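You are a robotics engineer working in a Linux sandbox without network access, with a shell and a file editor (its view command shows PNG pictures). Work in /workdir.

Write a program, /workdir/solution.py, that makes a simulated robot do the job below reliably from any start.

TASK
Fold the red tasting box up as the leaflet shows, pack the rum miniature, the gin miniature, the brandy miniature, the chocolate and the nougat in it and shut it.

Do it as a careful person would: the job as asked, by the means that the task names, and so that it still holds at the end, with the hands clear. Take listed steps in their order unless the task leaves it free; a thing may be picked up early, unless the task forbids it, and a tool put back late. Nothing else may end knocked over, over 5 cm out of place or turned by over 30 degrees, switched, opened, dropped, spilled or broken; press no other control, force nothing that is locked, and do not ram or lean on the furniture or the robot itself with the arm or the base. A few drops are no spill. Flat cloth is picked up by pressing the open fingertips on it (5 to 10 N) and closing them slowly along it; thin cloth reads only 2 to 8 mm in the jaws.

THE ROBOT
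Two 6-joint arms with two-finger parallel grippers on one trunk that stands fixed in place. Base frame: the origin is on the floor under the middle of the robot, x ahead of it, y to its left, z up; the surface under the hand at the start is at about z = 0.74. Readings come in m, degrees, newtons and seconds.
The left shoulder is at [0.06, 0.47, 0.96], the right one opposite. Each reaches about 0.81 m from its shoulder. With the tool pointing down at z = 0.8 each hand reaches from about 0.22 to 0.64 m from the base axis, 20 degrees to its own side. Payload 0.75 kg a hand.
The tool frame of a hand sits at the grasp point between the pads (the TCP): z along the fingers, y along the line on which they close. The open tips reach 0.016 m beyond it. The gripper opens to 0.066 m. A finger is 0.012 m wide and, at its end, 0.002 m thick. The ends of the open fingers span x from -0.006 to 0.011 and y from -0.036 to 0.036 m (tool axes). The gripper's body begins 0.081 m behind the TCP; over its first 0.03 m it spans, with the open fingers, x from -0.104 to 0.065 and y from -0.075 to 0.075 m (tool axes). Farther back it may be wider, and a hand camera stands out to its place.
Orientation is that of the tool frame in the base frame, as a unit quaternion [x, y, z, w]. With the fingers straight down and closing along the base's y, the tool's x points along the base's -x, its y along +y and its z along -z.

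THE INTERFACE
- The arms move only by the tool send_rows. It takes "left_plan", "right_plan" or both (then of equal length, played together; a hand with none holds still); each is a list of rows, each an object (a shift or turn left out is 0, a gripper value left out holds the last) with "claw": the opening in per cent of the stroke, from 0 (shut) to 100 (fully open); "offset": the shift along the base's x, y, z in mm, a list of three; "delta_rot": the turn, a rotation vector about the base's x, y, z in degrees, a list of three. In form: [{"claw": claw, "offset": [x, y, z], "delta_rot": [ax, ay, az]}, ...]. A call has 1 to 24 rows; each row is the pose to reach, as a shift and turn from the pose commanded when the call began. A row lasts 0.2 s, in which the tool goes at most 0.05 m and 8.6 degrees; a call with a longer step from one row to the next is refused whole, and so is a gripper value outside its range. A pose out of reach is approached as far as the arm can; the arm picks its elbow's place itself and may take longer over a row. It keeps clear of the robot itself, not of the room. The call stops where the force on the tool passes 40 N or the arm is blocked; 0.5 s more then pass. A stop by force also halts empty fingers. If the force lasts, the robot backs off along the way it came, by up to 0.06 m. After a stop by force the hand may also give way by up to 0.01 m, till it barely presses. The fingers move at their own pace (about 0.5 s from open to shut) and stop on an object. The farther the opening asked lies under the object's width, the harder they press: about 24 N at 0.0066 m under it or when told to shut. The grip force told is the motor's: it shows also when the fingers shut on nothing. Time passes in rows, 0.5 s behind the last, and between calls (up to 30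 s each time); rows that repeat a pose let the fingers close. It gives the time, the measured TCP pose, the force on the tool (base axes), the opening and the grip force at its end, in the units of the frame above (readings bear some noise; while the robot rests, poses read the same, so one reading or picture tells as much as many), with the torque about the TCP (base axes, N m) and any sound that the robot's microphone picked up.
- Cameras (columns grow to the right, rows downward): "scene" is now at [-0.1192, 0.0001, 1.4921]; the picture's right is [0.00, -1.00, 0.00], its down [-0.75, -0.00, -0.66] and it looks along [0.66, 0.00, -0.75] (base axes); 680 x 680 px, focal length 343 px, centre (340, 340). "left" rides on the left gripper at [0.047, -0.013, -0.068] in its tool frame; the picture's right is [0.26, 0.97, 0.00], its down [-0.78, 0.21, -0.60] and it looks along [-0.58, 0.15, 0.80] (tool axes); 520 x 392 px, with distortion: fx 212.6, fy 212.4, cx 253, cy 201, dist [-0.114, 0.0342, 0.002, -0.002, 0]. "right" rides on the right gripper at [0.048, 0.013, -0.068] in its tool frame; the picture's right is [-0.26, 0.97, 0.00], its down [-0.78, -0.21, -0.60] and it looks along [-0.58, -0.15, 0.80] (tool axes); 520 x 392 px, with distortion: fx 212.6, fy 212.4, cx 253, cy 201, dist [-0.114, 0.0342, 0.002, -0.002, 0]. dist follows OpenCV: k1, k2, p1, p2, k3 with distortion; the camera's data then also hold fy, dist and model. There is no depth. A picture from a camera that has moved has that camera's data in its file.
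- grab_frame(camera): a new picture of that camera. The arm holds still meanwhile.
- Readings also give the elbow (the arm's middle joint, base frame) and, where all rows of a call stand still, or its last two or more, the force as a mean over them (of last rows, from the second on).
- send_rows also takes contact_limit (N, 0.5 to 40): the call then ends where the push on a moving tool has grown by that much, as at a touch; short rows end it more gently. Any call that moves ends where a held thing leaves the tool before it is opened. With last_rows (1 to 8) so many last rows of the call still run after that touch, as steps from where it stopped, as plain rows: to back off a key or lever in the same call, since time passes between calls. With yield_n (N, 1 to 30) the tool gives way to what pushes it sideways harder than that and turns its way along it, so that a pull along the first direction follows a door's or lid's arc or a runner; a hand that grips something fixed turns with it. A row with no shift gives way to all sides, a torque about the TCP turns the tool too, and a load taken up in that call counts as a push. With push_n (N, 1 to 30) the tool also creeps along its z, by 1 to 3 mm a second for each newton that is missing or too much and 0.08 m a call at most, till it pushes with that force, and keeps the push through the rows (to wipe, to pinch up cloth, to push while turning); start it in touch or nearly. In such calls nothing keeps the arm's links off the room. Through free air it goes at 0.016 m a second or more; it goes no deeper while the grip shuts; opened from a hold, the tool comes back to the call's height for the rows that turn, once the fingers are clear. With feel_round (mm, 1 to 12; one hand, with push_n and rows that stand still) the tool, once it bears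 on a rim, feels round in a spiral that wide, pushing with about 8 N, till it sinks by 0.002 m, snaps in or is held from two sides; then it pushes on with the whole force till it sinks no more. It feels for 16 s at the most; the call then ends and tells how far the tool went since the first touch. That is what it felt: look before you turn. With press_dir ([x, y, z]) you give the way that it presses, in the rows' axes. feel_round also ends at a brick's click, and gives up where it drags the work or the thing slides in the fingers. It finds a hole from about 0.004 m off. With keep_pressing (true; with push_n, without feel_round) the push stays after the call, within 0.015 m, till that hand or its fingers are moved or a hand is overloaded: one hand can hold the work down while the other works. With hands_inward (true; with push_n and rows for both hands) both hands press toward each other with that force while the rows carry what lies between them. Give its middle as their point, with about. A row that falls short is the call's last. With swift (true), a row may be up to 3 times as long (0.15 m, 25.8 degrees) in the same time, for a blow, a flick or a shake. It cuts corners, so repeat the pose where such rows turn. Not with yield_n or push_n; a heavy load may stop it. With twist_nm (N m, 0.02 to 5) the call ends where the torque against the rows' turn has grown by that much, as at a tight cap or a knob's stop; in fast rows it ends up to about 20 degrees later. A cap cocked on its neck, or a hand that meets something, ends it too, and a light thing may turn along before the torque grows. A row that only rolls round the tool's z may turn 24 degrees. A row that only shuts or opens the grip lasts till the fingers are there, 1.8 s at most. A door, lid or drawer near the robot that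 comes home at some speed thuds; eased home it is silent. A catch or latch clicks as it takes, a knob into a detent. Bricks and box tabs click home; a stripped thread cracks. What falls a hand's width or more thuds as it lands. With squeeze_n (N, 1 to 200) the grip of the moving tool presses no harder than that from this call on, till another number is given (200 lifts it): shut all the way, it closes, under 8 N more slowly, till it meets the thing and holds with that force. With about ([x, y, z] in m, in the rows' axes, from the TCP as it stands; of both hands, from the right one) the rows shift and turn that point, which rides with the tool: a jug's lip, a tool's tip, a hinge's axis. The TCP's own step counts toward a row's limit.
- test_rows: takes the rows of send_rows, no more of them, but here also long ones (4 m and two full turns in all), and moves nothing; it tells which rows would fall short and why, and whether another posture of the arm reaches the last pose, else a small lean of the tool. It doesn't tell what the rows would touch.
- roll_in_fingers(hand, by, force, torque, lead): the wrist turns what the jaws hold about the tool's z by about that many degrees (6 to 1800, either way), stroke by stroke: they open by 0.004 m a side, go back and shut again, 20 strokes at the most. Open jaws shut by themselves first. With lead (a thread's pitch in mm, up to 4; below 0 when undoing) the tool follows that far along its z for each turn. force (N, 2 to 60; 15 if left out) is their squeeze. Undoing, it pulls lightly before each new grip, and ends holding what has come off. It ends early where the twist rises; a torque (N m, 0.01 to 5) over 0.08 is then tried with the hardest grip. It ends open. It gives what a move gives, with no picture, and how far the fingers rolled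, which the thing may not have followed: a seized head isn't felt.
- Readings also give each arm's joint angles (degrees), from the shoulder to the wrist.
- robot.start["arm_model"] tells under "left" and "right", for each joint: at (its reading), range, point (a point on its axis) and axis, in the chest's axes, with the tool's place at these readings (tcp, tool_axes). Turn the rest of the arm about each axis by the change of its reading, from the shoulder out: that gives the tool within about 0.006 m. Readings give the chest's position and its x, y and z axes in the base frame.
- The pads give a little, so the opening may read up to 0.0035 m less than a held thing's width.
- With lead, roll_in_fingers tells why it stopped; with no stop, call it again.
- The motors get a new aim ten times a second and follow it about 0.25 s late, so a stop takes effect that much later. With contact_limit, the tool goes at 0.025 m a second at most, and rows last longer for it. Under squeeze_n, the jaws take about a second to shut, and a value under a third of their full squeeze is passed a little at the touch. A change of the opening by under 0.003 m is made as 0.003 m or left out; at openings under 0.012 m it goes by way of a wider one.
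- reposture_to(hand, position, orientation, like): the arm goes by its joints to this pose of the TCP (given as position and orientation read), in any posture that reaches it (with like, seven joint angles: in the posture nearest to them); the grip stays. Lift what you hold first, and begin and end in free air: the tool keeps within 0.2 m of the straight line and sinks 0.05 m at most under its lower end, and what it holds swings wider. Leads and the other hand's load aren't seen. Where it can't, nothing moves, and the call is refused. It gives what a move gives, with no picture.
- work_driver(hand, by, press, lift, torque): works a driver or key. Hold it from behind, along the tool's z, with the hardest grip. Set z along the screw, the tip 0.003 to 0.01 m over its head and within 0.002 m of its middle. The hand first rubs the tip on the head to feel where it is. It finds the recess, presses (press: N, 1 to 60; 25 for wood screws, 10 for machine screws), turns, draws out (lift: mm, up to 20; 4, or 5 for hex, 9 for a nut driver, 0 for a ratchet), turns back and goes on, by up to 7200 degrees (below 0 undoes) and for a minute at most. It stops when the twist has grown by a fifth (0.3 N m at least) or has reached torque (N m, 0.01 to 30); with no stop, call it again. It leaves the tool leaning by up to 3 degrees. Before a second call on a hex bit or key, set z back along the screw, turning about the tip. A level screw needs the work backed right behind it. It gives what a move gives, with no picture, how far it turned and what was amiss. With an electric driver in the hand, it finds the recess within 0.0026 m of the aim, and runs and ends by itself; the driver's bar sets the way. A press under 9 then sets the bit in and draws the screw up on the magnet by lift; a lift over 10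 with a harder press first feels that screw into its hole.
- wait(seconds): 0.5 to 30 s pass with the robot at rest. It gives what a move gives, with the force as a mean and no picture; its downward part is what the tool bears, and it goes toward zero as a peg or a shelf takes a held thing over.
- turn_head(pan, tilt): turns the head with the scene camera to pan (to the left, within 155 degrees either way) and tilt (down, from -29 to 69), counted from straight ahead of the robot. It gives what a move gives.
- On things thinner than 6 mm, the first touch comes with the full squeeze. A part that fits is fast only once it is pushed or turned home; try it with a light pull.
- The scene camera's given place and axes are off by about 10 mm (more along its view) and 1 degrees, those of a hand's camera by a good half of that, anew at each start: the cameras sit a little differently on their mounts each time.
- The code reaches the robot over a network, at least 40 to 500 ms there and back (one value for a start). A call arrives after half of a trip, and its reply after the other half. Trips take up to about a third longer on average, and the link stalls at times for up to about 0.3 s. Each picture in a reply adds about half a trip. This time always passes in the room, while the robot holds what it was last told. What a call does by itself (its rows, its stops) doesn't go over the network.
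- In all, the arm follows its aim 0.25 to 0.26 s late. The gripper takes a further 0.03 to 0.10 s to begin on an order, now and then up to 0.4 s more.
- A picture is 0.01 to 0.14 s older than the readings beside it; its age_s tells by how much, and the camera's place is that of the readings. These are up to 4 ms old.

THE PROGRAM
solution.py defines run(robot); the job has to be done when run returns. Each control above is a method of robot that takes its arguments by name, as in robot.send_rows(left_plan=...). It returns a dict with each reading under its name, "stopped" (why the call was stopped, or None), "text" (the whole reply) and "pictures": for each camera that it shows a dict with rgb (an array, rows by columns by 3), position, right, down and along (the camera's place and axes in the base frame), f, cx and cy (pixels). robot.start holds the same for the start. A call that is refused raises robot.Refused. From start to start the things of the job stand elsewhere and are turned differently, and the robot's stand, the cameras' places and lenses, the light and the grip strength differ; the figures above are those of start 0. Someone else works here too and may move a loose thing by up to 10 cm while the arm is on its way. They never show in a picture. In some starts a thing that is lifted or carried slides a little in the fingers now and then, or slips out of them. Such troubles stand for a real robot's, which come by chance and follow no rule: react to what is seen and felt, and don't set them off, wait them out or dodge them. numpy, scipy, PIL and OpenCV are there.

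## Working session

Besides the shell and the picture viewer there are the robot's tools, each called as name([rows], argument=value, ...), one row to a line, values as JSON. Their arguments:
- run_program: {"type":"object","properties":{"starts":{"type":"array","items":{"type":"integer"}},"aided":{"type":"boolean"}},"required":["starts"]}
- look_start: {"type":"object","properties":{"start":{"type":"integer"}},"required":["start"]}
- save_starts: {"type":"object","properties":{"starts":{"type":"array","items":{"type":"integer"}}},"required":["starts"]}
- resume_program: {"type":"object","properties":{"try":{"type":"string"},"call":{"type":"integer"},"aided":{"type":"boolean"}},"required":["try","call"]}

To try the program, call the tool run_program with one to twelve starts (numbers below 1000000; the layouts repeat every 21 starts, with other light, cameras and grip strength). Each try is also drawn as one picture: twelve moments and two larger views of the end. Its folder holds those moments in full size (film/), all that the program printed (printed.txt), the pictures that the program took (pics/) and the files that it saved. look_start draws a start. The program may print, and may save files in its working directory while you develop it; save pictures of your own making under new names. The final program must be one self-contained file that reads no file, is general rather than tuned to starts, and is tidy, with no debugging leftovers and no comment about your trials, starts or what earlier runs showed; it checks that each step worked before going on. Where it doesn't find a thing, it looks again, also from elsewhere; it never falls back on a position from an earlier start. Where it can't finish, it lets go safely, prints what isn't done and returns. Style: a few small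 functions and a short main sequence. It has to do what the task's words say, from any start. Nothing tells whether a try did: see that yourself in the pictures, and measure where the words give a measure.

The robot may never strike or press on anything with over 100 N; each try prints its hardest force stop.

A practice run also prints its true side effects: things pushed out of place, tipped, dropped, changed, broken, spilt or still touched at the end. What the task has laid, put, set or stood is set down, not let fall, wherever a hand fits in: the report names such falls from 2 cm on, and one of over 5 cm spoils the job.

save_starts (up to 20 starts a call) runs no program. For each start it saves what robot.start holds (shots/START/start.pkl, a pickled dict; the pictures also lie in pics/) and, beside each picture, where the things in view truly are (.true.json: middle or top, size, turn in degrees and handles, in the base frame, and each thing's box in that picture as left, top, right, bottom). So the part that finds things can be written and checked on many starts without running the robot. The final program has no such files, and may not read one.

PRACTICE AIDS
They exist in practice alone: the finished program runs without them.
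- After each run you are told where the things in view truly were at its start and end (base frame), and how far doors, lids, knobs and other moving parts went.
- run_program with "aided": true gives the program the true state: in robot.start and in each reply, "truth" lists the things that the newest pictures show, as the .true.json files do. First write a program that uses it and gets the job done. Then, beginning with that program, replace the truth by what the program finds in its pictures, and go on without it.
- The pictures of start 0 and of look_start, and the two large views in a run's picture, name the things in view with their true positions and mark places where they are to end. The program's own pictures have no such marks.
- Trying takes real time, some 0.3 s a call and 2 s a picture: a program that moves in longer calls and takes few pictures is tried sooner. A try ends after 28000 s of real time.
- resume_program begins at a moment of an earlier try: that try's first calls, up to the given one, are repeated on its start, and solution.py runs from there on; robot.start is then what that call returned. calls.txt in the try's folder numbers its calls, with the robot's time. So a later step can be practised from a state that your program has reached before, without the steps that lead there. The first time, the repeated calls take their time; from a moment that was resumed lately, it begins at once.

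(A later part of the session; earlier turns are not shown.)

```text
truly, at the start (base frame, m): red tasting box middle [0.455, -0.156, 0.741], turned -16.0 degrees; rum miniature middle [0.277, -0.412, 0.75], turned -112.0 degrees; red tasting box inside top [0.455, -0.154, 0.743], turned -16.0 degrees; gin miniature middle [0.589, -0.465, 0.75], turned -39.0 degrees; brandy miniature middle [0.348, -0.518, 0.75], turned -102.0 degrees; chocolate middle [0.341, 0.352, 0.749], turned -146.0 degrees; nougat middle [0.338, 0.195, 0.749], turned -142.0 degrees; red tasting box left back ear middle [0.361, -0.025, 0.741], turned to 0.0 degrees (shut 90.0, open 0.0); red tasting box left lid wing middle [0.398, 0.067, 0.741], turned to 0.0 degrees (shut 90.0, open 0.0); red tasting box left side middle [0.334, -0.122, 0.741], turned to 0.0 degrees (shut 90.0, open 0.0); red tasting box back wall middle [0.482, -0.059, 0.741], turned to -0.0 degrees (shut 90.0, open 0.0); red tasting box lid middle [0.508, 0.033, 0.741], turned to 0.0 degrees (shut 90.0, open 0.0); red tasting box lid flap middle [0.533, 0.121, 0.741], turned to 0.0 degrees (shut 90.0, open 0.0); red tasting box left front ear middle [0.306, -0.22, 0.741], turned to -0.0 degrees (shut 90.0, open 0.0); red tasting box inner wall middle [0.413, -0.305, 0.741], turned to -0.0 degrees (shut 90.0, open 0.0); red tasting box wall top middle [0.42, -0.279, 0.741], turned to -0.0 degrees (shut 90.0, open 0.0)
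truly, at the end (base frame, m): red tasting box middle [0.394, 0.014, 0.741], turned 1.0 degrees; rum miniature middle [0.449, 0.001, 0.753], turned 1.0 degrees; red tasting box inside top [0.394, 0.016, 0.743], turned 1.0 degrees; gin miniature middle [0.341, -0.001, 0.753], turned 0.0 degrees; brandy miniature middle [0.396, 0.0, 0.753], turned 1.0 degrees; chocolate middle [0.444, 0.068, 0.752], turned 179.0 degrees; nougat middle [0.345, 0.067, 0.752], turned -179.0 degrees; red tasting box left back ear middle [0.318, 0.086, 0.765], turned to 89.6 degrees (shut 90.0, open 0.0); red tasting box back wall middle [0.392, 0.091, 0.766], turned to 89.8 degrees (shut 90.0, open 0.0); red tasting box wall top middle [0.395, -0.059, 0.789], turned to 92.2 degrees (shut 90.0, open 0.0); red tasting box right back ear middle [0.467, 0.089, 0.766], turned to 89.6 degrees (shut 90.0, open 0.0); red tasting box front wall middle [0.395, -0.063, 0.766], turned to 89.4 degrees (shut 90.0, open 0.0); red tasting box inner wall middle [0.395, -0.056, 0.766], turned to 86.9 degrees (shut 90.0, open 0.0)
truly, parts that move: red tasting box left back ear turns from 90 (shut) to 0 (open) degrees: 0 at the start, -3.9 to 150.1 on the way, 89.6 at the end; red tasting box left lid wing turns from 90 (shut) to 0 (open) degrees: 0 at the start, 0 to 136.8 on the way, 87.8 at the end; red tasting box left side turns from 90 (shut) to 0 (open) degrees: 0 at the start, 0 to 137.2 on the way, 90 at the end; red tasting box back wall turns from 90 (shut) to 0 (open) degrees: -0 at the start, -2.9 to 90.5 on the way, 89.8 at the end; red tasting box lid turns from 90 (shut) to 0 (open) degrees: 0 at the start, -1.5 to 92.8 on the way, 92.8 at the end; red tasting box lid flap turns from 90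 (shut) to 0 (open) degrees: 0 at the start, 0 to 137.2 on the way, 87.3 at the end; red tasting box left front ear turns from 90 (shut) to 0 (open) degrees: -0 at the start, -3.8 to 149.8 on the way, 89.6 at the end; red tasting box inner wall turns from 90 (shut) to 0 (open) degrees: -0 at the start, -0 to 130.1 on the way, 86.9 at the end
The box is folded, packed and shut.

start 1004: the program ran to its end; ended at 1619 s after 764 calls; force stops 0; side effects: none; picture: runs/092_start1004/film.png
truly, at the start (base frame, m): red tasting box middle [0.387, 0.015, 0.741], turned 14.0 degrees; rum miniature middle [0.467, -0.399, 0.75], turned 84.0 degrees; red tasting box inside top [0.386, 0.017, 0.743], turned 14.0 degrees; gin miniature middle [0.477, -0.279, 0.75], turned -178.0 degrees; brandy miniature middle [0.305, -0.4, 0.75], turned 1.0 degrees; chocolate middle [0.425, 0.433, 0.749], turned -76.0 degrees; nougat middle [0.51, 0.347, 0.749], turned 57.0 degrees; red tasting box inner wall middle [0.425, -0.135, 0.741], turned to -0.0 degrees (shut 90.0, open 0.0); red tasting box wall top middle [0.419, -0.109, 0.741], turned to -0.0 degrees (shut 90.0, open 0.0); red tasting box front wall middle [0.412, -0.083, 0.741], turned to -0.0 degrees (shut 90.0, open 0.0); red tasting box left front ear middle [0.291, -0.115, 0.741], turned to -0.0 degrees (shut 90.0, open 0.0); red tasting box back wall middle [0.362, 0.113, 0.741], turned to -0.0 degrees (shut 90.0, open 0.0); red tasting box lid middle [0.338, 0.205, 0.741], turned to 0.0 degrees (shut 90.0, open 0.0); red tasting box left back ear middle [0.24, 0.081, 0.741], turned to 0.0 degrees (shut 90.0, open 0.0); red tasting box left lid wing middle [0.225, 0.179, 0.741], turned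 to 0.0 degrees (shut 90.0, open 0.0); red tasting box left side middle [0.265, -0.016, 0.741], turned to 0.0 degrees (shut 90.0, open 0.0)
truly, at the end (base frame, m): red tasting box middle [0.392, 0.005, 0.741], turned 4.0 degrees; rum miniature middle [0.448, -0.005, 0.753], turned 4.0 degrees; red tasting box inside top [0.392, 0.006, 0.743], turned 4.0 degrees; gin miniature middle [0.338, -0.012, 0.753], turned 2.0 degrees; brandy miniature middle [0.393, -0.008, 0.753], turned 4.0 degrees; chocolate middle [0.434, 0.06, 0.752], turned -176.0 degrees; nougat middle [0.342, 0.055, 0.752], turned 4.0 degrees; red tasting box back wall middle [0.388, 0.081, 0.766], turned to 89.4 degrees (shut 90.0, open 0.0); red tasting box left back ear middle [0.313, 0.073, 0.766], turned to 89.5 degrees (shut 90.0, open 0.0); red tasting box wall top middle [0.397, -0.069, 0.789], turned to 92.5 degrees (shut 90.0, open 0.0); red tasting box front wall middle [0.397, -0.072, 0.766], turned to 89.4 degrees (shut 90.0, open 0.0); red tasting box right back ear middle [0.462, 0.083, 0.766], turned to 89.5 degrees (shut 90.0, open 0.0); red tasting box inner wall middle [0.397, -0.065, 0.766], turned to 86.6 degrees (shut 90.0, open 0.0)
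truly, parts that move: red tasting box inner wall turns from 90 (shut) to 0 (open) degrees: -0 at the start, -0 to 131.9 on the way, 86.6 at the end; red tasting box wall top turns from 90 (shut) to 0 (open) degrees: -0 at the start, -1 to 94.3 on the way, 92.5 at the end; red tasting box front wall turns from 90 (shut) to 0 (open) degrees: -0 at the start, -1.4 to 90.6 on the way, 89.4 at the end; red tasting box left front ear turns from 90 (shut) to 0 (open) degrees: -0 at the start, -3.9 to 150.3 on the way, 89.6 at the end; red tasting box back wall turns from 90 (shut) to 0 (open) degrees: -0 at the start, -2.8 to 90.5 on the way, 89.4 at the end; red tasting box lid turns from 90 (shut) to 0 (open) degrees: 0 at the start, -1.7 to 93.3 on the way, 93.3 at the end; red tasting box left back ear turns from 90 (shut) to 0 (open) degrees: 0 at the start, -4 to 149.6 on the way, 89.5 at the end; red tasting box left lid wing turns from 90 (shut) to 0 (open) degrees: 0 at the start, 0 to 136.6 on the way, 87.8 at the end
The box is folded, packed and shut.

start 1005: the program ran to its end; ended at 1603 s after 835 calls; force stops 0; side effects: none; picture: runs/092_start1005/film.png
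truly, at the start (base frame, m): red tasting box middle [0.47, -0.046, 0.741], turned -169.0 degrees; rum miniature middle [0.347, -0.45, 0.75], turned -178.0 degrees; red tasting box inside top [0.471, -0.048, 0.743], turned -169.0 degrees; gin miniature middle [0.565, -0.428, 0.75], turned -156.0 degrees; brandy miniature middle [0.432, -0.408, 0.75], turned -180.0 degrees; chocolate middle [0.582, 0.268, 0.749], turned 130.0 degrees; nougat middle [0.414, 0.263, 0.749], turned -73.0 degrees; red tasting box right front ear middle [0.327, 0.029, 0.741], turned to -0.0 degrees (shut 90.0, open 0.0); red tasting box front wall middle [0.45, 0.053, 0.741], turned to -0.0 degrees (shut 90.0, open 0.0); red tasting box wall top middle [0.445, 0.08, 0.741], turned to -0.0 degrees (shut 90.0, open 0.0); red tasting box right side middle [0.347, -0.071, 0.741], turned to 0.0 degrees (shut 90.0, open 0.0); red tasting box inner wall middle [0.439, 0.106, 0.741], turned to 0.0 degrees (shut 90.0, open 0.0); red tasting box right lid wing middle [0.397, -0.264, 0.741], turned to 0.0 degrees (shut 90.0, open 0.0); red tasting box right back ear middle [0.367, -0.169, 0.741], turned to 0.0 degrees (shut 90.0, open 0.0); red tasting box lid middle [0.509, -0.238, 0.741], turned to 0.0 degrees (shut 90.0, open 0.0); red tasting box back wall middle [0.49, -0.145, 0.741], turned to -0.0 degrees (shut 90.0, open 0.0)
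truly, at the end (base frame, m): red tasting box middle [0.394, -0.011, 0.741], turned 177.0 degrees; rum miniature middle [0.449, 0.0, 0.753], turned 176.0 degrees; red tasting box inside top [0.393, -0.012, 0.743], turned 177.0 degrees; gin miniature middle [0.34, 0.007, 0.753], turned 179.0 degrees; brandy miniature middle [0.394, 0.006, 0.753], turned 177.0 degrees; chocolate middle [0.441, -0.065, 0.752], turned -3.0 degrees; nougat middle [0.34, -0.061, 0.752], turned -4.0 degrees; red tasting box back wall middle [0.389, -0.087, 0.766], turned to 90.0 degrees (shut 90.0, open 0.0); red tasting box wall top middle [0.398, 0.063, 0.789], turned to 91.3 degrees (shut 90.0, open 0.0); red tasting box right back ear middle [0.315, -0.08, 0.766], turned to 89.6 degrees (shut 90.0, open 0.0); red tasting box inner wall middle [0.397, 0.059, 0.766], turned to 87.8 degrees (shut 90.0, open 0.0)
truly, parts that move: red tasting box right front ear turns from 90 (shut) to 0 (open) degrees: -0 at the start, -2.9 to 150.4 on the way, 89.6 at the end; red tasting box front wall turns from 90 (shut) to 0 (open) degrees: -0 at the start, -0.8 to 90.6 on the way, 89.4 at the end; red tasting box wall top turns from 90 (shut) to 0 (open) degrees: -0 at the start, -1 to 93 on the way, 91.3 at the end; red tasting box right side turns from 90 (shut) to 0 (open) degrees: 0 at the start, 0 to 136.5 on the way, 89.8 at the end; red tasting box inner wall turns from 90 (shut) to 0 (open) degrees: 0 at the start, 0 to 132.5 on the way, 87.8 at the end; red tasting box right lid wing turns from 90 (shut) to 0 (open) degrees: 0 at the start, 0 to 137.1 on the way, 87.8 at the end; red tasting box right back ear turns from 90 (shut) to 0 (open) degrees: 0 at the start, -3 to 149.9 on the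 way, 89.6 at the end; red tasting box lid turns from 90 (shut) to 0 (open) degrees: 0 at the start, -1.8 to 92.7 on the way, 92.7 at the end
The box is folded, packed and shut.

start 1006: the program ran to its end; ended at 1722 s after 766 calls; force stops 0; side effects: flask rum was dropped, not set down; rum miniature was let fall 5 cm into its place; picture: runs/092_start1006/film.png
truly, at the start (base frame, m): red tasting box middle [0.399, -0.024, 0.741], turned -4.0 degrees; rum miniature middle [0.287, -0.279, 0.75], turned 180.0 degrees; red tasting box inside top [0.399, -0.022, 0.743], turned -4.0 degrees; gin miniature middle [0.404, -0.297, 0.75], turned -104.0 degrees; brandy miniature middle [0.397, -0.482, 0.75], turned -76.0 degrees; chocolate middle [0.364, 0.359, 0.749], turned -86.0 degrees; nougat middle [0.636, 0.298, 0.749], turned -16.0 degrees; red tasting box left back ear middle [0.281, 0.086, 0.741], turned to 0.0 degrees (shut 90.0, open 0.0); red tasting box back wall middle [0.406, 0.077, 0.741], turned to -0.0 degrees (shut 90.0, open 0.0); red tasting box left lid wing middle [0.299, 0.184, 0.741], turned to 0.0 degrees (shut 90.0, open 0.0); red tasting box inner wall middle [0.386, -0.178, 0.741], turned to 0.0 degrees (shut 90.0, open 0.0); red tasting box lid middle [0.414, 0.172, 0.741], turned to 0.0 degrees (shut 90.0, open 0.0); red tasting box wall top middle [0.389, -0.152, 0.741], turned to -0.0 degrees (shut 90.0, open 0.0); red tasting box left side middle [0.273, -0.014, 0.741], turned to 0.0 degrees (shut 90.0, open 0.0); red tasting box front wall middle [0.391, -0.124, 0.741], turned to -0.0 degrees (shut 90.0, open 0.0); red tasting box lid flap middle [0.421, 0.263, 0.741], turned to 0.0 degrees (shut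 90.0, open 0.0)
truly, at the end (base frame, m): red tasting box middle [0.401, 0.012, 0.741], turned 5.0 degrees; rum miniature middle [0.457, 0.003, 0.753], turned 5.0 degrees; red tasting box inside top [0.401, 0.014, 0.743], turned 5.0 degrees; gin miniature middle [0.349, -0.006, 0.753], turned 3.0 degrees; brandy miniature middle [0.404, -0.003, 0.753], turned 5.0 degrees; chocolate middle [0.443, 0.069, 0.752], turned -177.0 degrees; nougat middle [0.35, 0.06, 0.752], turned 5.0 degrees; red tasting box back wall middle [0.395, 0.088, 0.766], turned to 90.2 degrees (shut 90.0, open 0.0); red tasting box left back ear middle [0.321, 0.079, 0.766], turned to 89.7 degrees (shut 90.0, open 0.0); red tasting box wall top middle [0.407, -0.061, 0.789], turned to 92.0 degrees (shut 90.0, open 0.0); red tasting box right back ear middle [0.47, 0.091, 0.766], turned to 89.7 degrees (shut 90.0, open 0.0); red tasting box front wall middle [0.407, -0.065, 0.766], turned to 89.4 degrees (shut 90.0, open 0.0); red tasting box inner wall middle [0.407, -0.058, 0.766], turned to 87.1 degrees (shut 90.0, open 0.0)
truly, parts that move: red tasting box left back ear turns from 90 (shut) to 0 (open) degrees: 0 at the start, -5.1 to 149.6 on the way, 89.7 at the end; red tasting box back wall turns from 90 (shut) to 0 (open) degrees: -0 at the start, -1.7 to 90.5 on the way, 90.2 at the end; red tasting box left lid wing turns from 90 (shut) to 0 (open) degrees: 0 at the start, 0 to 137.1 on the way, 87.8 at the end; red tasting box inner wall turns from 90 (shut) to 0 (open) degrees: 0 at the start, 0 to 126.1 on the way, 87.1 at the end; red tasting box lid turns from 90 (shut) to 0 (open) degrees: 0 at the start, -0.3 to 92.5 on the way, 92.5 at the end; red tasting box wall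 top turns from 90 (shut) to 0 (open) degrees: -0 at the start, -0.2 to 93.7 on the way, 92 at the end; red tasting box left side turns from 90 (shut) to 0 (open) degrees: 0 at the start, 0 to 138 on the way, 89.6 at the end; red tasting box front wall turns from 90 (shut) to 0 (open) degrees: -0 at the start, -0.5 to 90.6 on the way, 89.4 at the end
The box is folded, packed and shut.

start 1007: the program ran to its end; ended at 1770 s after 794 calls; force stops 0; side effects: none; picture: runs/092_start1007/film.png
truly, at the start (base frame, m): red tasting box middle [0.426, -0.054, 0.741], turned -11.0 degrees; rum miniature middle [0.404, -0.294, 0.75], turned -9.0 degrees; red tasting box inside top [0.426, -0.052, 0.743], turned -11.0 degrees; gin miniature middle [0.518, -0.3, 0.75], turned 165.0 degrees; brandy miniature middle [0.407, -0.413, 0.75], turned -62.0 degrees; chocolate middle [0.494, 0.326, 0.749], turned 105.0 degrees; nougat middle [0.517, 0.468, 0.749], turned -39.0 degrees; red tasting box left back ear middle [0.321, 0.068, 0.741], turned to 0.0 degrees (shut 90.0, open 0.0); red tasting box left lid wing middle [0.349, 0.163, 0.741], turned to 0.0 degrees (shut 90.0, open 0.0); red tasting box back wall middle [0.444, 0.046, 0.741], turned to -0.0 degrees (shut 90.0, open 0.0); red tasting box lid middle [0.461, 0.139, 0.741], turned to 0.0 degrees (shut 90.0, open 0.0); red tasting box left side middle [0.302, -0.031, 0.741], turned to 0.0 degrees (shut 90.0, open 0.0); red tasting box lid flap middle [0.478, 0.229, 0.741], turned to 0.0 degrees (shut 90.0, open 0.0); red tasting box left front ear middle [0.283, -0.131, 0.741], turned to -0.0 degrees (shut 90.0, open 0.0); red tasting box wall top middle [0.402, -0.18, 0.741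], turned to -0.0 degrees (shut 90.0, open 0.0); red tasting box right lid wing middle [0.575, 0.121, 0.741], turned to 0.0 degrees (shut 90.0, open 0.0)
truly, at the end (base frame, m): red tasting box middle [0.396, 0.003, 0.741], turned 2.0 degrees; rum miniature middle [0.452, -0.007, 0.753], turned 2.0 degrees; red tasting box inside top [0.396, 0.005, 0.743], turned 2.0 degrees; gin miniature middle [0.343, -0.012, 0.753], turned 0.0 degrees; brandy miniature middle [0.397, -0.009, 0.753], turned 2.0 degrees; chocolate middle [0.441, 0.057, 0.752], turned 1.0 degrees; nougat middle [0.347, 0.055, 0.752], turned 2.0 degrees; red tasting box wall top middle [0.398, -0.07, 0.79], turned to 89.9 degrees (shut 90.0, open 0.0); red tasting box front wall middle [0.398, -0.074, 0.766], turned to 89.4 degrees (shut 90.0, open 0.0); red tasting box left back ear middle [0.319, 0.074, 0.766], turned to 89.8 degrees (shut 90.0, open 0.0); red tasting box back wall middle [0.394, 0.08, 0.766], turned to 90.3 degrees (shut 90.0, open 0.0); red tasting box inner wall middle [0.398, -0.067, 0.766], turned to 89.3 degrees (shut 90.0, open 0.0); red tasting box right back ear middle [0.469, 0.078, 0.766], turned to 89.8 degrees (shut 90.0, open 0.0)
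truly, parts that move: red tasting box left back ear turns from 90 (shut) to 0 (open) degrees: 0 at the start, -3.7 to 149.6 on the way, 89.8 at the end; red tasting box left lid wing turns from 90 (shut) to 0 (open) degrees: 0 at the start, 0 to 136.9 on the way, 87.8 at the end; red tasting box back wall turns from 90 (shut) to 0 (open) degrees: -0 at the start, -2.1 to 90.5 on the way, 90.3 at the end; red tasting box lid turns from 90 (shut) to 0 (open) degrees: 0 at the start, -1.7 to 92.3 on the way, 92.3 at the end; red tasting box left side turns from 90 (shut) to 0 (open) degrees: 0 at the start, 0 to 137.1 on the way, 89.3 at the end; red tasting box lid flap turns from 90 (shut) to 0 (open) degrees: 0 at the start, 0 to 137.3 on the way, 87.9 at the end; red tasting box left front ear turns from 90 (shut) to 0 (open) degrees: -0 at the start, -3.6 to 149.8 on the way, 89.6 at the end; red tasting box wall top turns from 90 (shut) to 0 (open) degrees: -0 at the start, -1.2 to 91.5 on the way, 89.9 at the end
The box is folded, packed and shut.

start 1008: the program ran to its end; ended at 2037 s after 913 calls; force stops 0; side effects: none; picture: runs/092_start1008/film.png
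truly, at the start (base frame, m): red tasting box middle [0.395, 0.125, 0.741], turned 137.0 degrees; rum miniature middle [0.529, -0.433, 0.75], turned -111.0 degrees; red tasting box inside top [0.394, 0.123, 0.743], turned 137.0 degrees; gin miniature middle [0.375, -0.299, 0.75], turned -10.0 degrees; brandy miniature middle [0.282, -0.233, 0.75], turned 91.0 degrees; chocolate middle [0.371, 0.387, 0.749], turned -27.0 degrees; nougat middle [0.645, 0.408, 0.749], turned 132.0 degrees; red tasting box front wall middle [0.463, 0.199, 0.741], turned to -0.0 degrees (shut 90.0, open 0.0); red tasting box wall top middle [0.482, 0.219, 0.741], turned to -0.0 degrees (shut 90.0, open 0.0); red tasting box right front ear middle [0.372, 0.285, 0.741], turned to -0.0 degrees (shut 90.0, open 0.0); red tasting box inner wall middle [0.5, 0.239, 0.741], turned to -0.0 degrees (shut 90.0, open 0.0); red tasting box left lid wing middle [0.345, -0.1, 0.741], turned to 0.0 degrees (shut 90.0, open 0.0); red tasting box right side middle [0.302, 0.21, 0.741], turned to 0.0 degrees (shut 90.0, open 0.0); red tasting box lid middle [0.262, -0.02, 0.741], turned to -0.0 degrees (shut 90.0, open 0.0); red tasting box lid flap middle [0.201, -0.087, 0.741], turned to 0.0 degrees (shut 90.0, open 0.0); red tasting box left back ear middle [0.42, -0.034, 0.741], turned to 0.0 degrees (shut 90.0, open 0.0)
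truly, at the end (base frame, m): red tasting box middle [0.395, -0.018, 0.741], turned 178.0 degrees; rum miniature middle [0.45, -0.007, 0.753], turned 177.0 degrees; red tasting box inside top [0.395, -0.02, 0.743], turned 178.0 degrees; gin miniature middle [0.341, -0.001, 0.753], turned 178.0 degrees; brandy miniature middle [0.395, -0.004, 0.753], turned 178.0 degrees; chocolate middle [0.44, -0.073, 0.752], turned -1.0 degrees; nougat middle [0.343, -0.069, 0.752], turned 176.0 degrees; red tasting box back wall middle [0.392, -0.095, 0.766], turned to 89.3 degrees (shut 90.0, open 0.0); red tasting box right back ear middle [0.317, -0.088, 0.766], turned to 89.5 degrees (shut 90.0, open 0.0); red tasting box wall top middle [0.398, 0.056, 0.789], turned to 92.1 degrees (shut 90.0, open 0.0); red tasting box front wall middle [0.398, 0.059, 0.766], turned to 89.4 degrees (shut 90.0, open 0.0); red tasting box inner wall middle [0.398, 0.052, 0.766], turned to 87.1 degrees (shut 90.0, open 0.0)
truly, parts that move: red tasting box front wall turns from 90 (shut) to 0 (open) degrees: -0 at the start, -2.3 to 90.6 on the way, 89.4 at the end; red tasting box wall top turns from 90 (shut) to 0 (open) degrees: -0 at the start, -1 to 93 on the way, 92.1 at the end; red tasting box right front ear turns from 90 (shut) to 0 (open) degrees: -0 at the start, -3.8 to 150 on the way, 89.6 at the end; red tasting box inner wall turns from 90 (shut) to 0 (open) degrees: -0 at the start, -0 to 132.6 on the way, 87.1 at the end; red tasting box left lid wing turns from 90 (shut) to 0 (open) degrees: 0 at the start, 0 to 139 on the way, 87.8 at the end; red tasting box right side turns from 90 (shut) to 0 (open) degrees: 0 at the start, 0 to 137.2 on the way, 89.7 at the end;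 red tasting box lid turns from 90 (shut) to 0 (open) degrees: -0 at the start, -1.5 to 93.2 on the way, 93.2 at the end; red tasting box lid flap turns from 90 (shut) to 0 (open) degrees: 0 at the start, 0 to 137.8 on the way, 86.8 at the end
The box is folded, packed and shut.

start 1009: the program ran to its end; ended at 1517 s after 774 calls; force stops 0; side effects: none; picture: runs/092_start1009/film.png
truly, at the start (base frame, m): red tasting box middle [0.404, -0.103, 0.741], turned -5.0 degrees; rum miniature middle [0.382, -0.471, 0.75], turned 68.0 degrees; red tasting box inside top [0.404, -0.101, 0.743], turned -5.0 degrees; gin miniature middle [0.382, -0.318, 0.75], turned -104.0 degrees; brandy miniature middle [0.574, -0.323, 0.75], turned -174.0 degrees; chocolate middle [0.561, 0.359, 0.749], turned 172.0 degrees; nougat middle [0.446, 0.421, 0.749], turned -64.0 degrees; red tasting box left lid wing middle [0.307, 0.106, 0.741], turned to 0.0 degrees (shut 90.0, open 0.0); red tasting box left back ear middle [0.288, 0.009, 0.741], turned to 0.0 degrees (shut 90.0, open 0.0); red tasting box lid middle [0.422, 0.093, 0.741], turned to 0.0 degrees (shut 90.0, open 0.0); red tasting box back wall middle [0.413, -0.002, 0.741], turned to -0.0 degrees (shut 90.0, open 0.0); red tasting box lid flap middle [0.43, 0.183, 0.741], turned to 0.0 degrees (shut 90.0, open 0.0); red tasting box left side middle [0.278, -0.091, 0.741], turned to 0.0 degrees (shut 90.0, open 0.0); red tasting box inner wall middle [0.389, -0.257, 0.741], turned to -0.0 degrees (shut 90.0, open 0.0); red tasting box right lid wing middle [0.537, 0.085, 0.741], turned to 0.0 degrees (shut 90.0, open 0.0); red tasting box wall top middle [0.392, -0.23, 0.741], turned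 to -0.0 degrees (shut 90.0, open 0.0)
truly, at the end (base frame, m): red tasting box middle [0.388, 0.009, 0.741], turned 2.0 degrees; rum miniature middle [0.444, -0.002, 0.753], turned 2.0 degrees; red tasting box inside top [0.388, 0.011, 0.743], turned 2.0 degrees; gin miniature middle [0.335, -0.007, 0.753], turned 2.0 degrees; brandy miniature middle [0.39, -0.005, 0.753], turned 2.0 degrees; chocolate middle [0.435, 0.065, 0.752], turned -178.0 degrees; nougat middle [0.338, 0.061, 0.752], turned -177.0 degrees; red tasting box wall top middle [0.391, -0.064, 0.789], turned to 92.0 degrees (shut 90.0, open 0.0); red tasting box back wall middle [0.385, 0.086, 0.766], turned to 89.9 degrees (shut 90.0, open 0.0); red tasting box left back ear middle [0.311, 0.08, 0.766], turned to 89.6 degrees (shut 90.0, open 0.0); red tasting box front wall middle [0.391, -0.068, 0.766], turned to 89.4 degrees (shut 90.0, open 0.0); red tasting box inner wall middle [0.391, -0.06, 0.766], turned to 87.1 degrees (shut 90.0, open 0.0); red tasting box right back ear middle [0.46, 0.086, 0.766], turned to 89.6 degrees (shut 90.0, open 0.0)
truly, parts that move: red tasting box left lid wing turns from 90 (shut) to 0 (open) degrees: 0 at the start, 0 to 137.5 on the way, 87.8 at the end; red tasting box left back ear turns from 90 (shut) to 0 (open) degrees: 0 at the start, -3.8 to 149.5 on the way, 89.6 at the end; red tasting box lid turns from 90 (shut) to 0 (open) degrees: 0 at the start, -1.4 to 92.6 on the way, 92.6 at the end; red tasting box back wall turns from 90 (shut) to 0 (open) degrees: -0 at the start, -2.7 to 90.5 on the way, 89.9 at the end; red tasting box lid flap turns from 90 (shut) to 0 (open) degrees: 0 at the start, 0 to 137.3 on the way, 87.6 at the end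; red tasting box left side turns from 90 (shut) to 0 (open) degrees: 0 at the start, 0 to 137.1 on the way, 89.6 at the end; red tasting box inner wall turns from 90 (shut) to 0 (open) degrees: -0 at the start, -0 to 134.1 on the way, 87.1 at the end; red tasting box right lid wing turns from 90 (shut) to 0 (open) degrees: 0 at the start, 0 to 145.2 on the way, 87.8 at the end
The box is folded, packed and shut.

start 1010: the program ran to its end; ended at 1633 s after 812 calls; force stops 1, the hardest at 40 N; side effects: none; picture: runs/092_start1010/film.png
truly, at the start (base frame, m): red tasting box middle [0.405, -0.064, 0.741], turned 36.0 degrees; rum miniature middle [0.299, -0.328, 0.75], turned 13.0 degrees; red tasting box inside top [0.404, -0.063, 0.743], turned 36.0 degrees; gin miniature middle [0.529, -0.354, 0.75], turned 169.0 degrees; brandy miniature middle [0.421, -0.328, 0.75], turned -94.0 degrees; chocolate middle [0.315, 0.365, 0.749], turned -138.0 degrees; nougat middle [0.49, 0.219, 0.749], turned -141.0 degrees; red tasting box left front ear middle [0.364, -0.221, 0.741], turned to -0.0 degrees (shut 90.0, open 0.0); red tasting box inner wall middle [0.496, -0.19, 0.741], turned to -0.0 degrees (shut 90.0, open 0.0); red tasting box wall top middle [0.481, -0.168, 0.741], turned to -0.0 degrees (shut 90.0, open 0.0); red tasting box lid middle [0.29, 0.095, 0.741], turned to -0.0 degrees (shut 90.0, open 0.0); red tasting box back wall middle [0.346, 0.017, 0.741], turned to -0.0 degrees (shut 90.0, open 0.0); red tasting box front wall middle [0.464, -0.146, 0.741], turned to -0.0 degrees (shut 90.0, open 0.0); red tasting box left lid wing middle [0.195, 0.029, 0.741], turned to 0.0 degrees (shut 90.0, open 0.0);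 red tasting box left back ear middle [0.245, -0.057, 0.741], turned to 0.0 degrees (shut 90.0, open 0.0); red tasting box lid flap middle [0.236, 0.168, 0.741], turned to 0.0 degrees (shut 90.0, open 0.0)
truly, at the end (base frame, m): red tasting box middle [0.387, 0.011, 0.741], turned 2.0 degrees; rum miniature middle [0.442, -0.001, 0.753], turned 2.0 degrees; red tasting box inside top [0.387, 0.013, 0.743], turned 2.0 degrees; gin miniature middle [0.333, -0.006, 0.753], turned 1.0 degrees; brandy miniature middle [0.388, -0.004, 0.753], turned 2.0 degrees; chocolate middle [0.429, 0.067, 0.752], turned -178.0 degrees; nougat middle [0.336, 0.063, 0.752], turned -177.0 degrees; red tasting box back wall middle [0.384, 0.088, 0.766], turned to 90.1 degrees (shut 90.0, open 0.0); red tasting box left back ear middle [0.31, 0.082, 0.766], turned to 89.6 degrees (shut 90.0, open 0.0); red tasting box wall top middle [0.39, -0.062, 0.789], turned to 91.1 degrees (shut 90.0, open 0.0); red tasting box front wall middle [0.39, -0.066, 0.766], turned to 89.4 degrees (shut 90.0, open 0.0); red tasting box right back ear middle [0.459, 0.087, 0.766], turned to 89.6 degrees (shut 90.0, open 0.0); red tasting box inner wall middle [0.39, -0.059, 0.766], turned to 88.0 degrees (shut 90.0, open 0.0)
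truly, parts that move: red tasting box left front ear turns from 90 (shut) to 0 (open) degrees: -0 at the start, -3.9 to 150 on the way, 89.6 at the end; red tasting box inner wall turns from 90 (shut) to 0 (open) degrees: -0 at the start, -0 to 132.1 on the way, 88 at the end; red tasting box wall top turns from 90 (shut) to 0 (open) degrees: -0 at the start, -1 to 92.8 on the way, 91.1 at the end; red tasting box lid turns from 90 (shut) to 0 (open) degrees: -0 at the start, -1.6 to 92.6 on the way, 92.6 at the end; red tasting box back wall turns from 90 (shut) to 0 (open) degrees: -0 at the start, -1.7 to 90.5 on the way, 90.1 at the end; red tasting box front wall turns from 90 (shut) to 0 (open) degrees: -0 at the start, -0.9 to 90.6 on the way, 89.4 at the end; red tasting box left lid wing turns from 90 (shut) to 0 (open) degrees: 0 at the start, 0 to 136.8 on the way, 87.8 at the end; red tasting box left back ear turns from 90 (shut) to 0 (open) degrees: 0 at the start, -4 to 149.8 on the way, 89.6 at the end
The box is folded, packed and shut.
```

```bash
cd /workdir; ls runs/092_start1006 ; wc -l runs/092_start1006/calls.txt; head -3 runs/092_start1006/calls.txt; awk '$1>=520 && $1<=600' runs/092_start1006/calls.txt | tr -s ' ' | tr '\n' ';' | cut -c1-3000; echo; ls runs/092_start1006/pics/*.png | sed 's/.*\///' | sort -n | awk -F_ '$1>540 && $1<660' | tr '\n' ' '
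```

```text
calls.txt
film
film.png
pics
printed.txt
solution.py
766 runs/092_start1006/calls.txt
1 5.0 s send_rows
2 7.8 s send_rows
3 12.3 s send_rows
520 1255.9 s send_rows;521 1259.0 s send_rows;522 1261.6 s send_rows;523 1261.9 s grab_frame;524 1265.2 s send_rows;525 1271.0 s send_rows;526 1273.8 s send_rows;527 1275.2 s send_rows;528 1276.7 s send_rows;529 1277.0 s grab_frame;530 1277.5 s grab_frame;531 1280.6 s send_rows;532 1282.5 s send_rows;533 1287.3 s send_rows;534 1293.2 s wait;535 1295.8 s send_rows;536 1298.7 s send_rows;537 1303.9 s send_rows;538 1306.0 s send_rows;539 1307.8 s send_rows;540 1312.6 s send_rows;541 1313.0 s grab_frame;542 1313.7 s grab_frame;543 1326.2 s send_rows;544 1326.5 s grab_frame;545 1328.5 s send_rows;546 1330.3 s send_rows;547 1335.3 s send_rows;548 1335.7 s grab_frame;549 1342.4 s send_rows;550 1342.8 s grab_frame;551 1345.1 s send_rows;552 1345.5 s grab_frame;553 1347.7 s send_rows;554 1349.7 s send_rows;555 1351.0 s send_rows;556 1356.9 s send_rows;557 1359.3 s send_rows;558 1359.6 s grab_frame;559 1360.1 s grab_frame;560 1361.6 s send_rows;561 1362.7 s send_rows;562 1363.8 s send_rows;563 1364.9 s send_rows;564 1366.0 s send_rows;565 1367.4 s send_rows;566 1369.0 s send_rows;567 1371.0 s send_rows;568 1372.1 s send_rows;569 1376.9 s send_rows;570 1377.2 s grab_frame;571 1384.4 s send_rows;572 1384.7 s grab_frame;573 1387.0 s send_rows;574 1388.0 s send_rows;575 1388.4 s grab_frame;576 1390.5 s send_rows;577 1391.6 s send_rows;578 1392.7 s send_rows;579 1393.8 s send_rows;580 1394.8 s send_rows;581 1396.9 s send_rows;582 1398.1 s send_rows;583 1399.4 s send_rows;584 1399.7 s grab_frame;585 1400.2 s grab_frame;586 1401.9 s send_rows;587 1402.9 s send_rows;588 1404.0 s send_rows;589 1406.6 s send_rows;590 1408.1 s send_rows;591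 1409.3 s send_rows;592 1410.3 s send_rows;593 1411.4 s send_rows;594 1412.4 s send_rows;595 1413.7 s send_rows;596 1415.1 s send_rows;597 1417.1 s send_rows;598 1418.6 s send_rows;599 1418.9 s grab_frame;600 1419.6 s grab_frame;

542_scene.png 543_left.png 553_scene.png 554_left.png 557_scene.png 561_scene.png 567_scene.png 568_left.png 579_scene.png 580_scene.png 582_right.png 586_scene.png 588_right.png 590_right.png 596_scene.png 597_right.png 608_scene.png 610_right.png 613_right.png 622_scene.png 623_right.png 637_scene.png 638_right.png 640_right.png 642_right.png 651_scene.png 652_right.png 
```

```bash
cd /workdir && md5sum solution.py && ls runs/092_start1006 && sed -n 545,602p runs/092_start1006/calls.txt | cut -c1-220
```

```text
22203a9fa75a9b8b94cec8bbb91911df  solution.py
calls.txt
film
film.png
pics
printed.txt
solution.py
545 1328.5 s send_rows
546 1330.3 s send_rows
547 1335.3 s send_rows
548 1335.7 s grab_frame
549 1342.4 s send_rows
550 1342.8 s grab_frame
551 1345.1 s send_rows
552 1345.5 s grab_frame
553 1347.7 s send_rows
554 1349.7 s send_rows
555 1351.0 s send_rows
556 1356.9 s send_rows
557 1359.3 s send_rows
558 1359.6 s grab_frame
559 1360.1 s grab_frame
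560 1361.6 s send_rows
561 1362.7 s send_rows
562 1363.8 s send_rows
563 1364.9 s send_rows
564 1366.0 s send_rows
565 1367.4 s send_rows
566 1369.0 s send_rows
567 1371.0 s send_rows
568 1372.1 s send_rows
569 1376.9 s send_rows
570 1377.2 s grab_frame
571 1384.4 s send_rows
572 1384.7 s grab_frame
573 1387.0 s send_rows
574 1388.0 s send_rows
575 1388.4 s grab_frame
576 1390.5 s send_rows
577 1391.6 s send_rows
578 1392.7 s send_rows
579 1393.8 s send_rows
580 1394.8 s send_rows
581 1396.9 s send_rows
582 1398.1 s send_rows
583 1399.4 s send_rows
584 1399.7 s grab_frame
585 1400.2 s grab_frame
586 1401.9 s send_rows
587 1402.9 s send_rows
588 1404.0 s send_rows
589 1406.6 s send_rows
590 1408.1 s send_rows
591 1409.3 s send_rows
592 1410.3 s send_rows
593 1411.4 s send_rows
594 1412.4 s send_rows
595 1413.7 s send_rows
596 1415.1 s send_rows
597 1417.1 s send_rows
598 1418.6 s send_rows
599 1418.9 s grab_frame
600 1419.6 s grab_frame
601 1424.9 s send_rows
602 1425.3 s grab_frame
```

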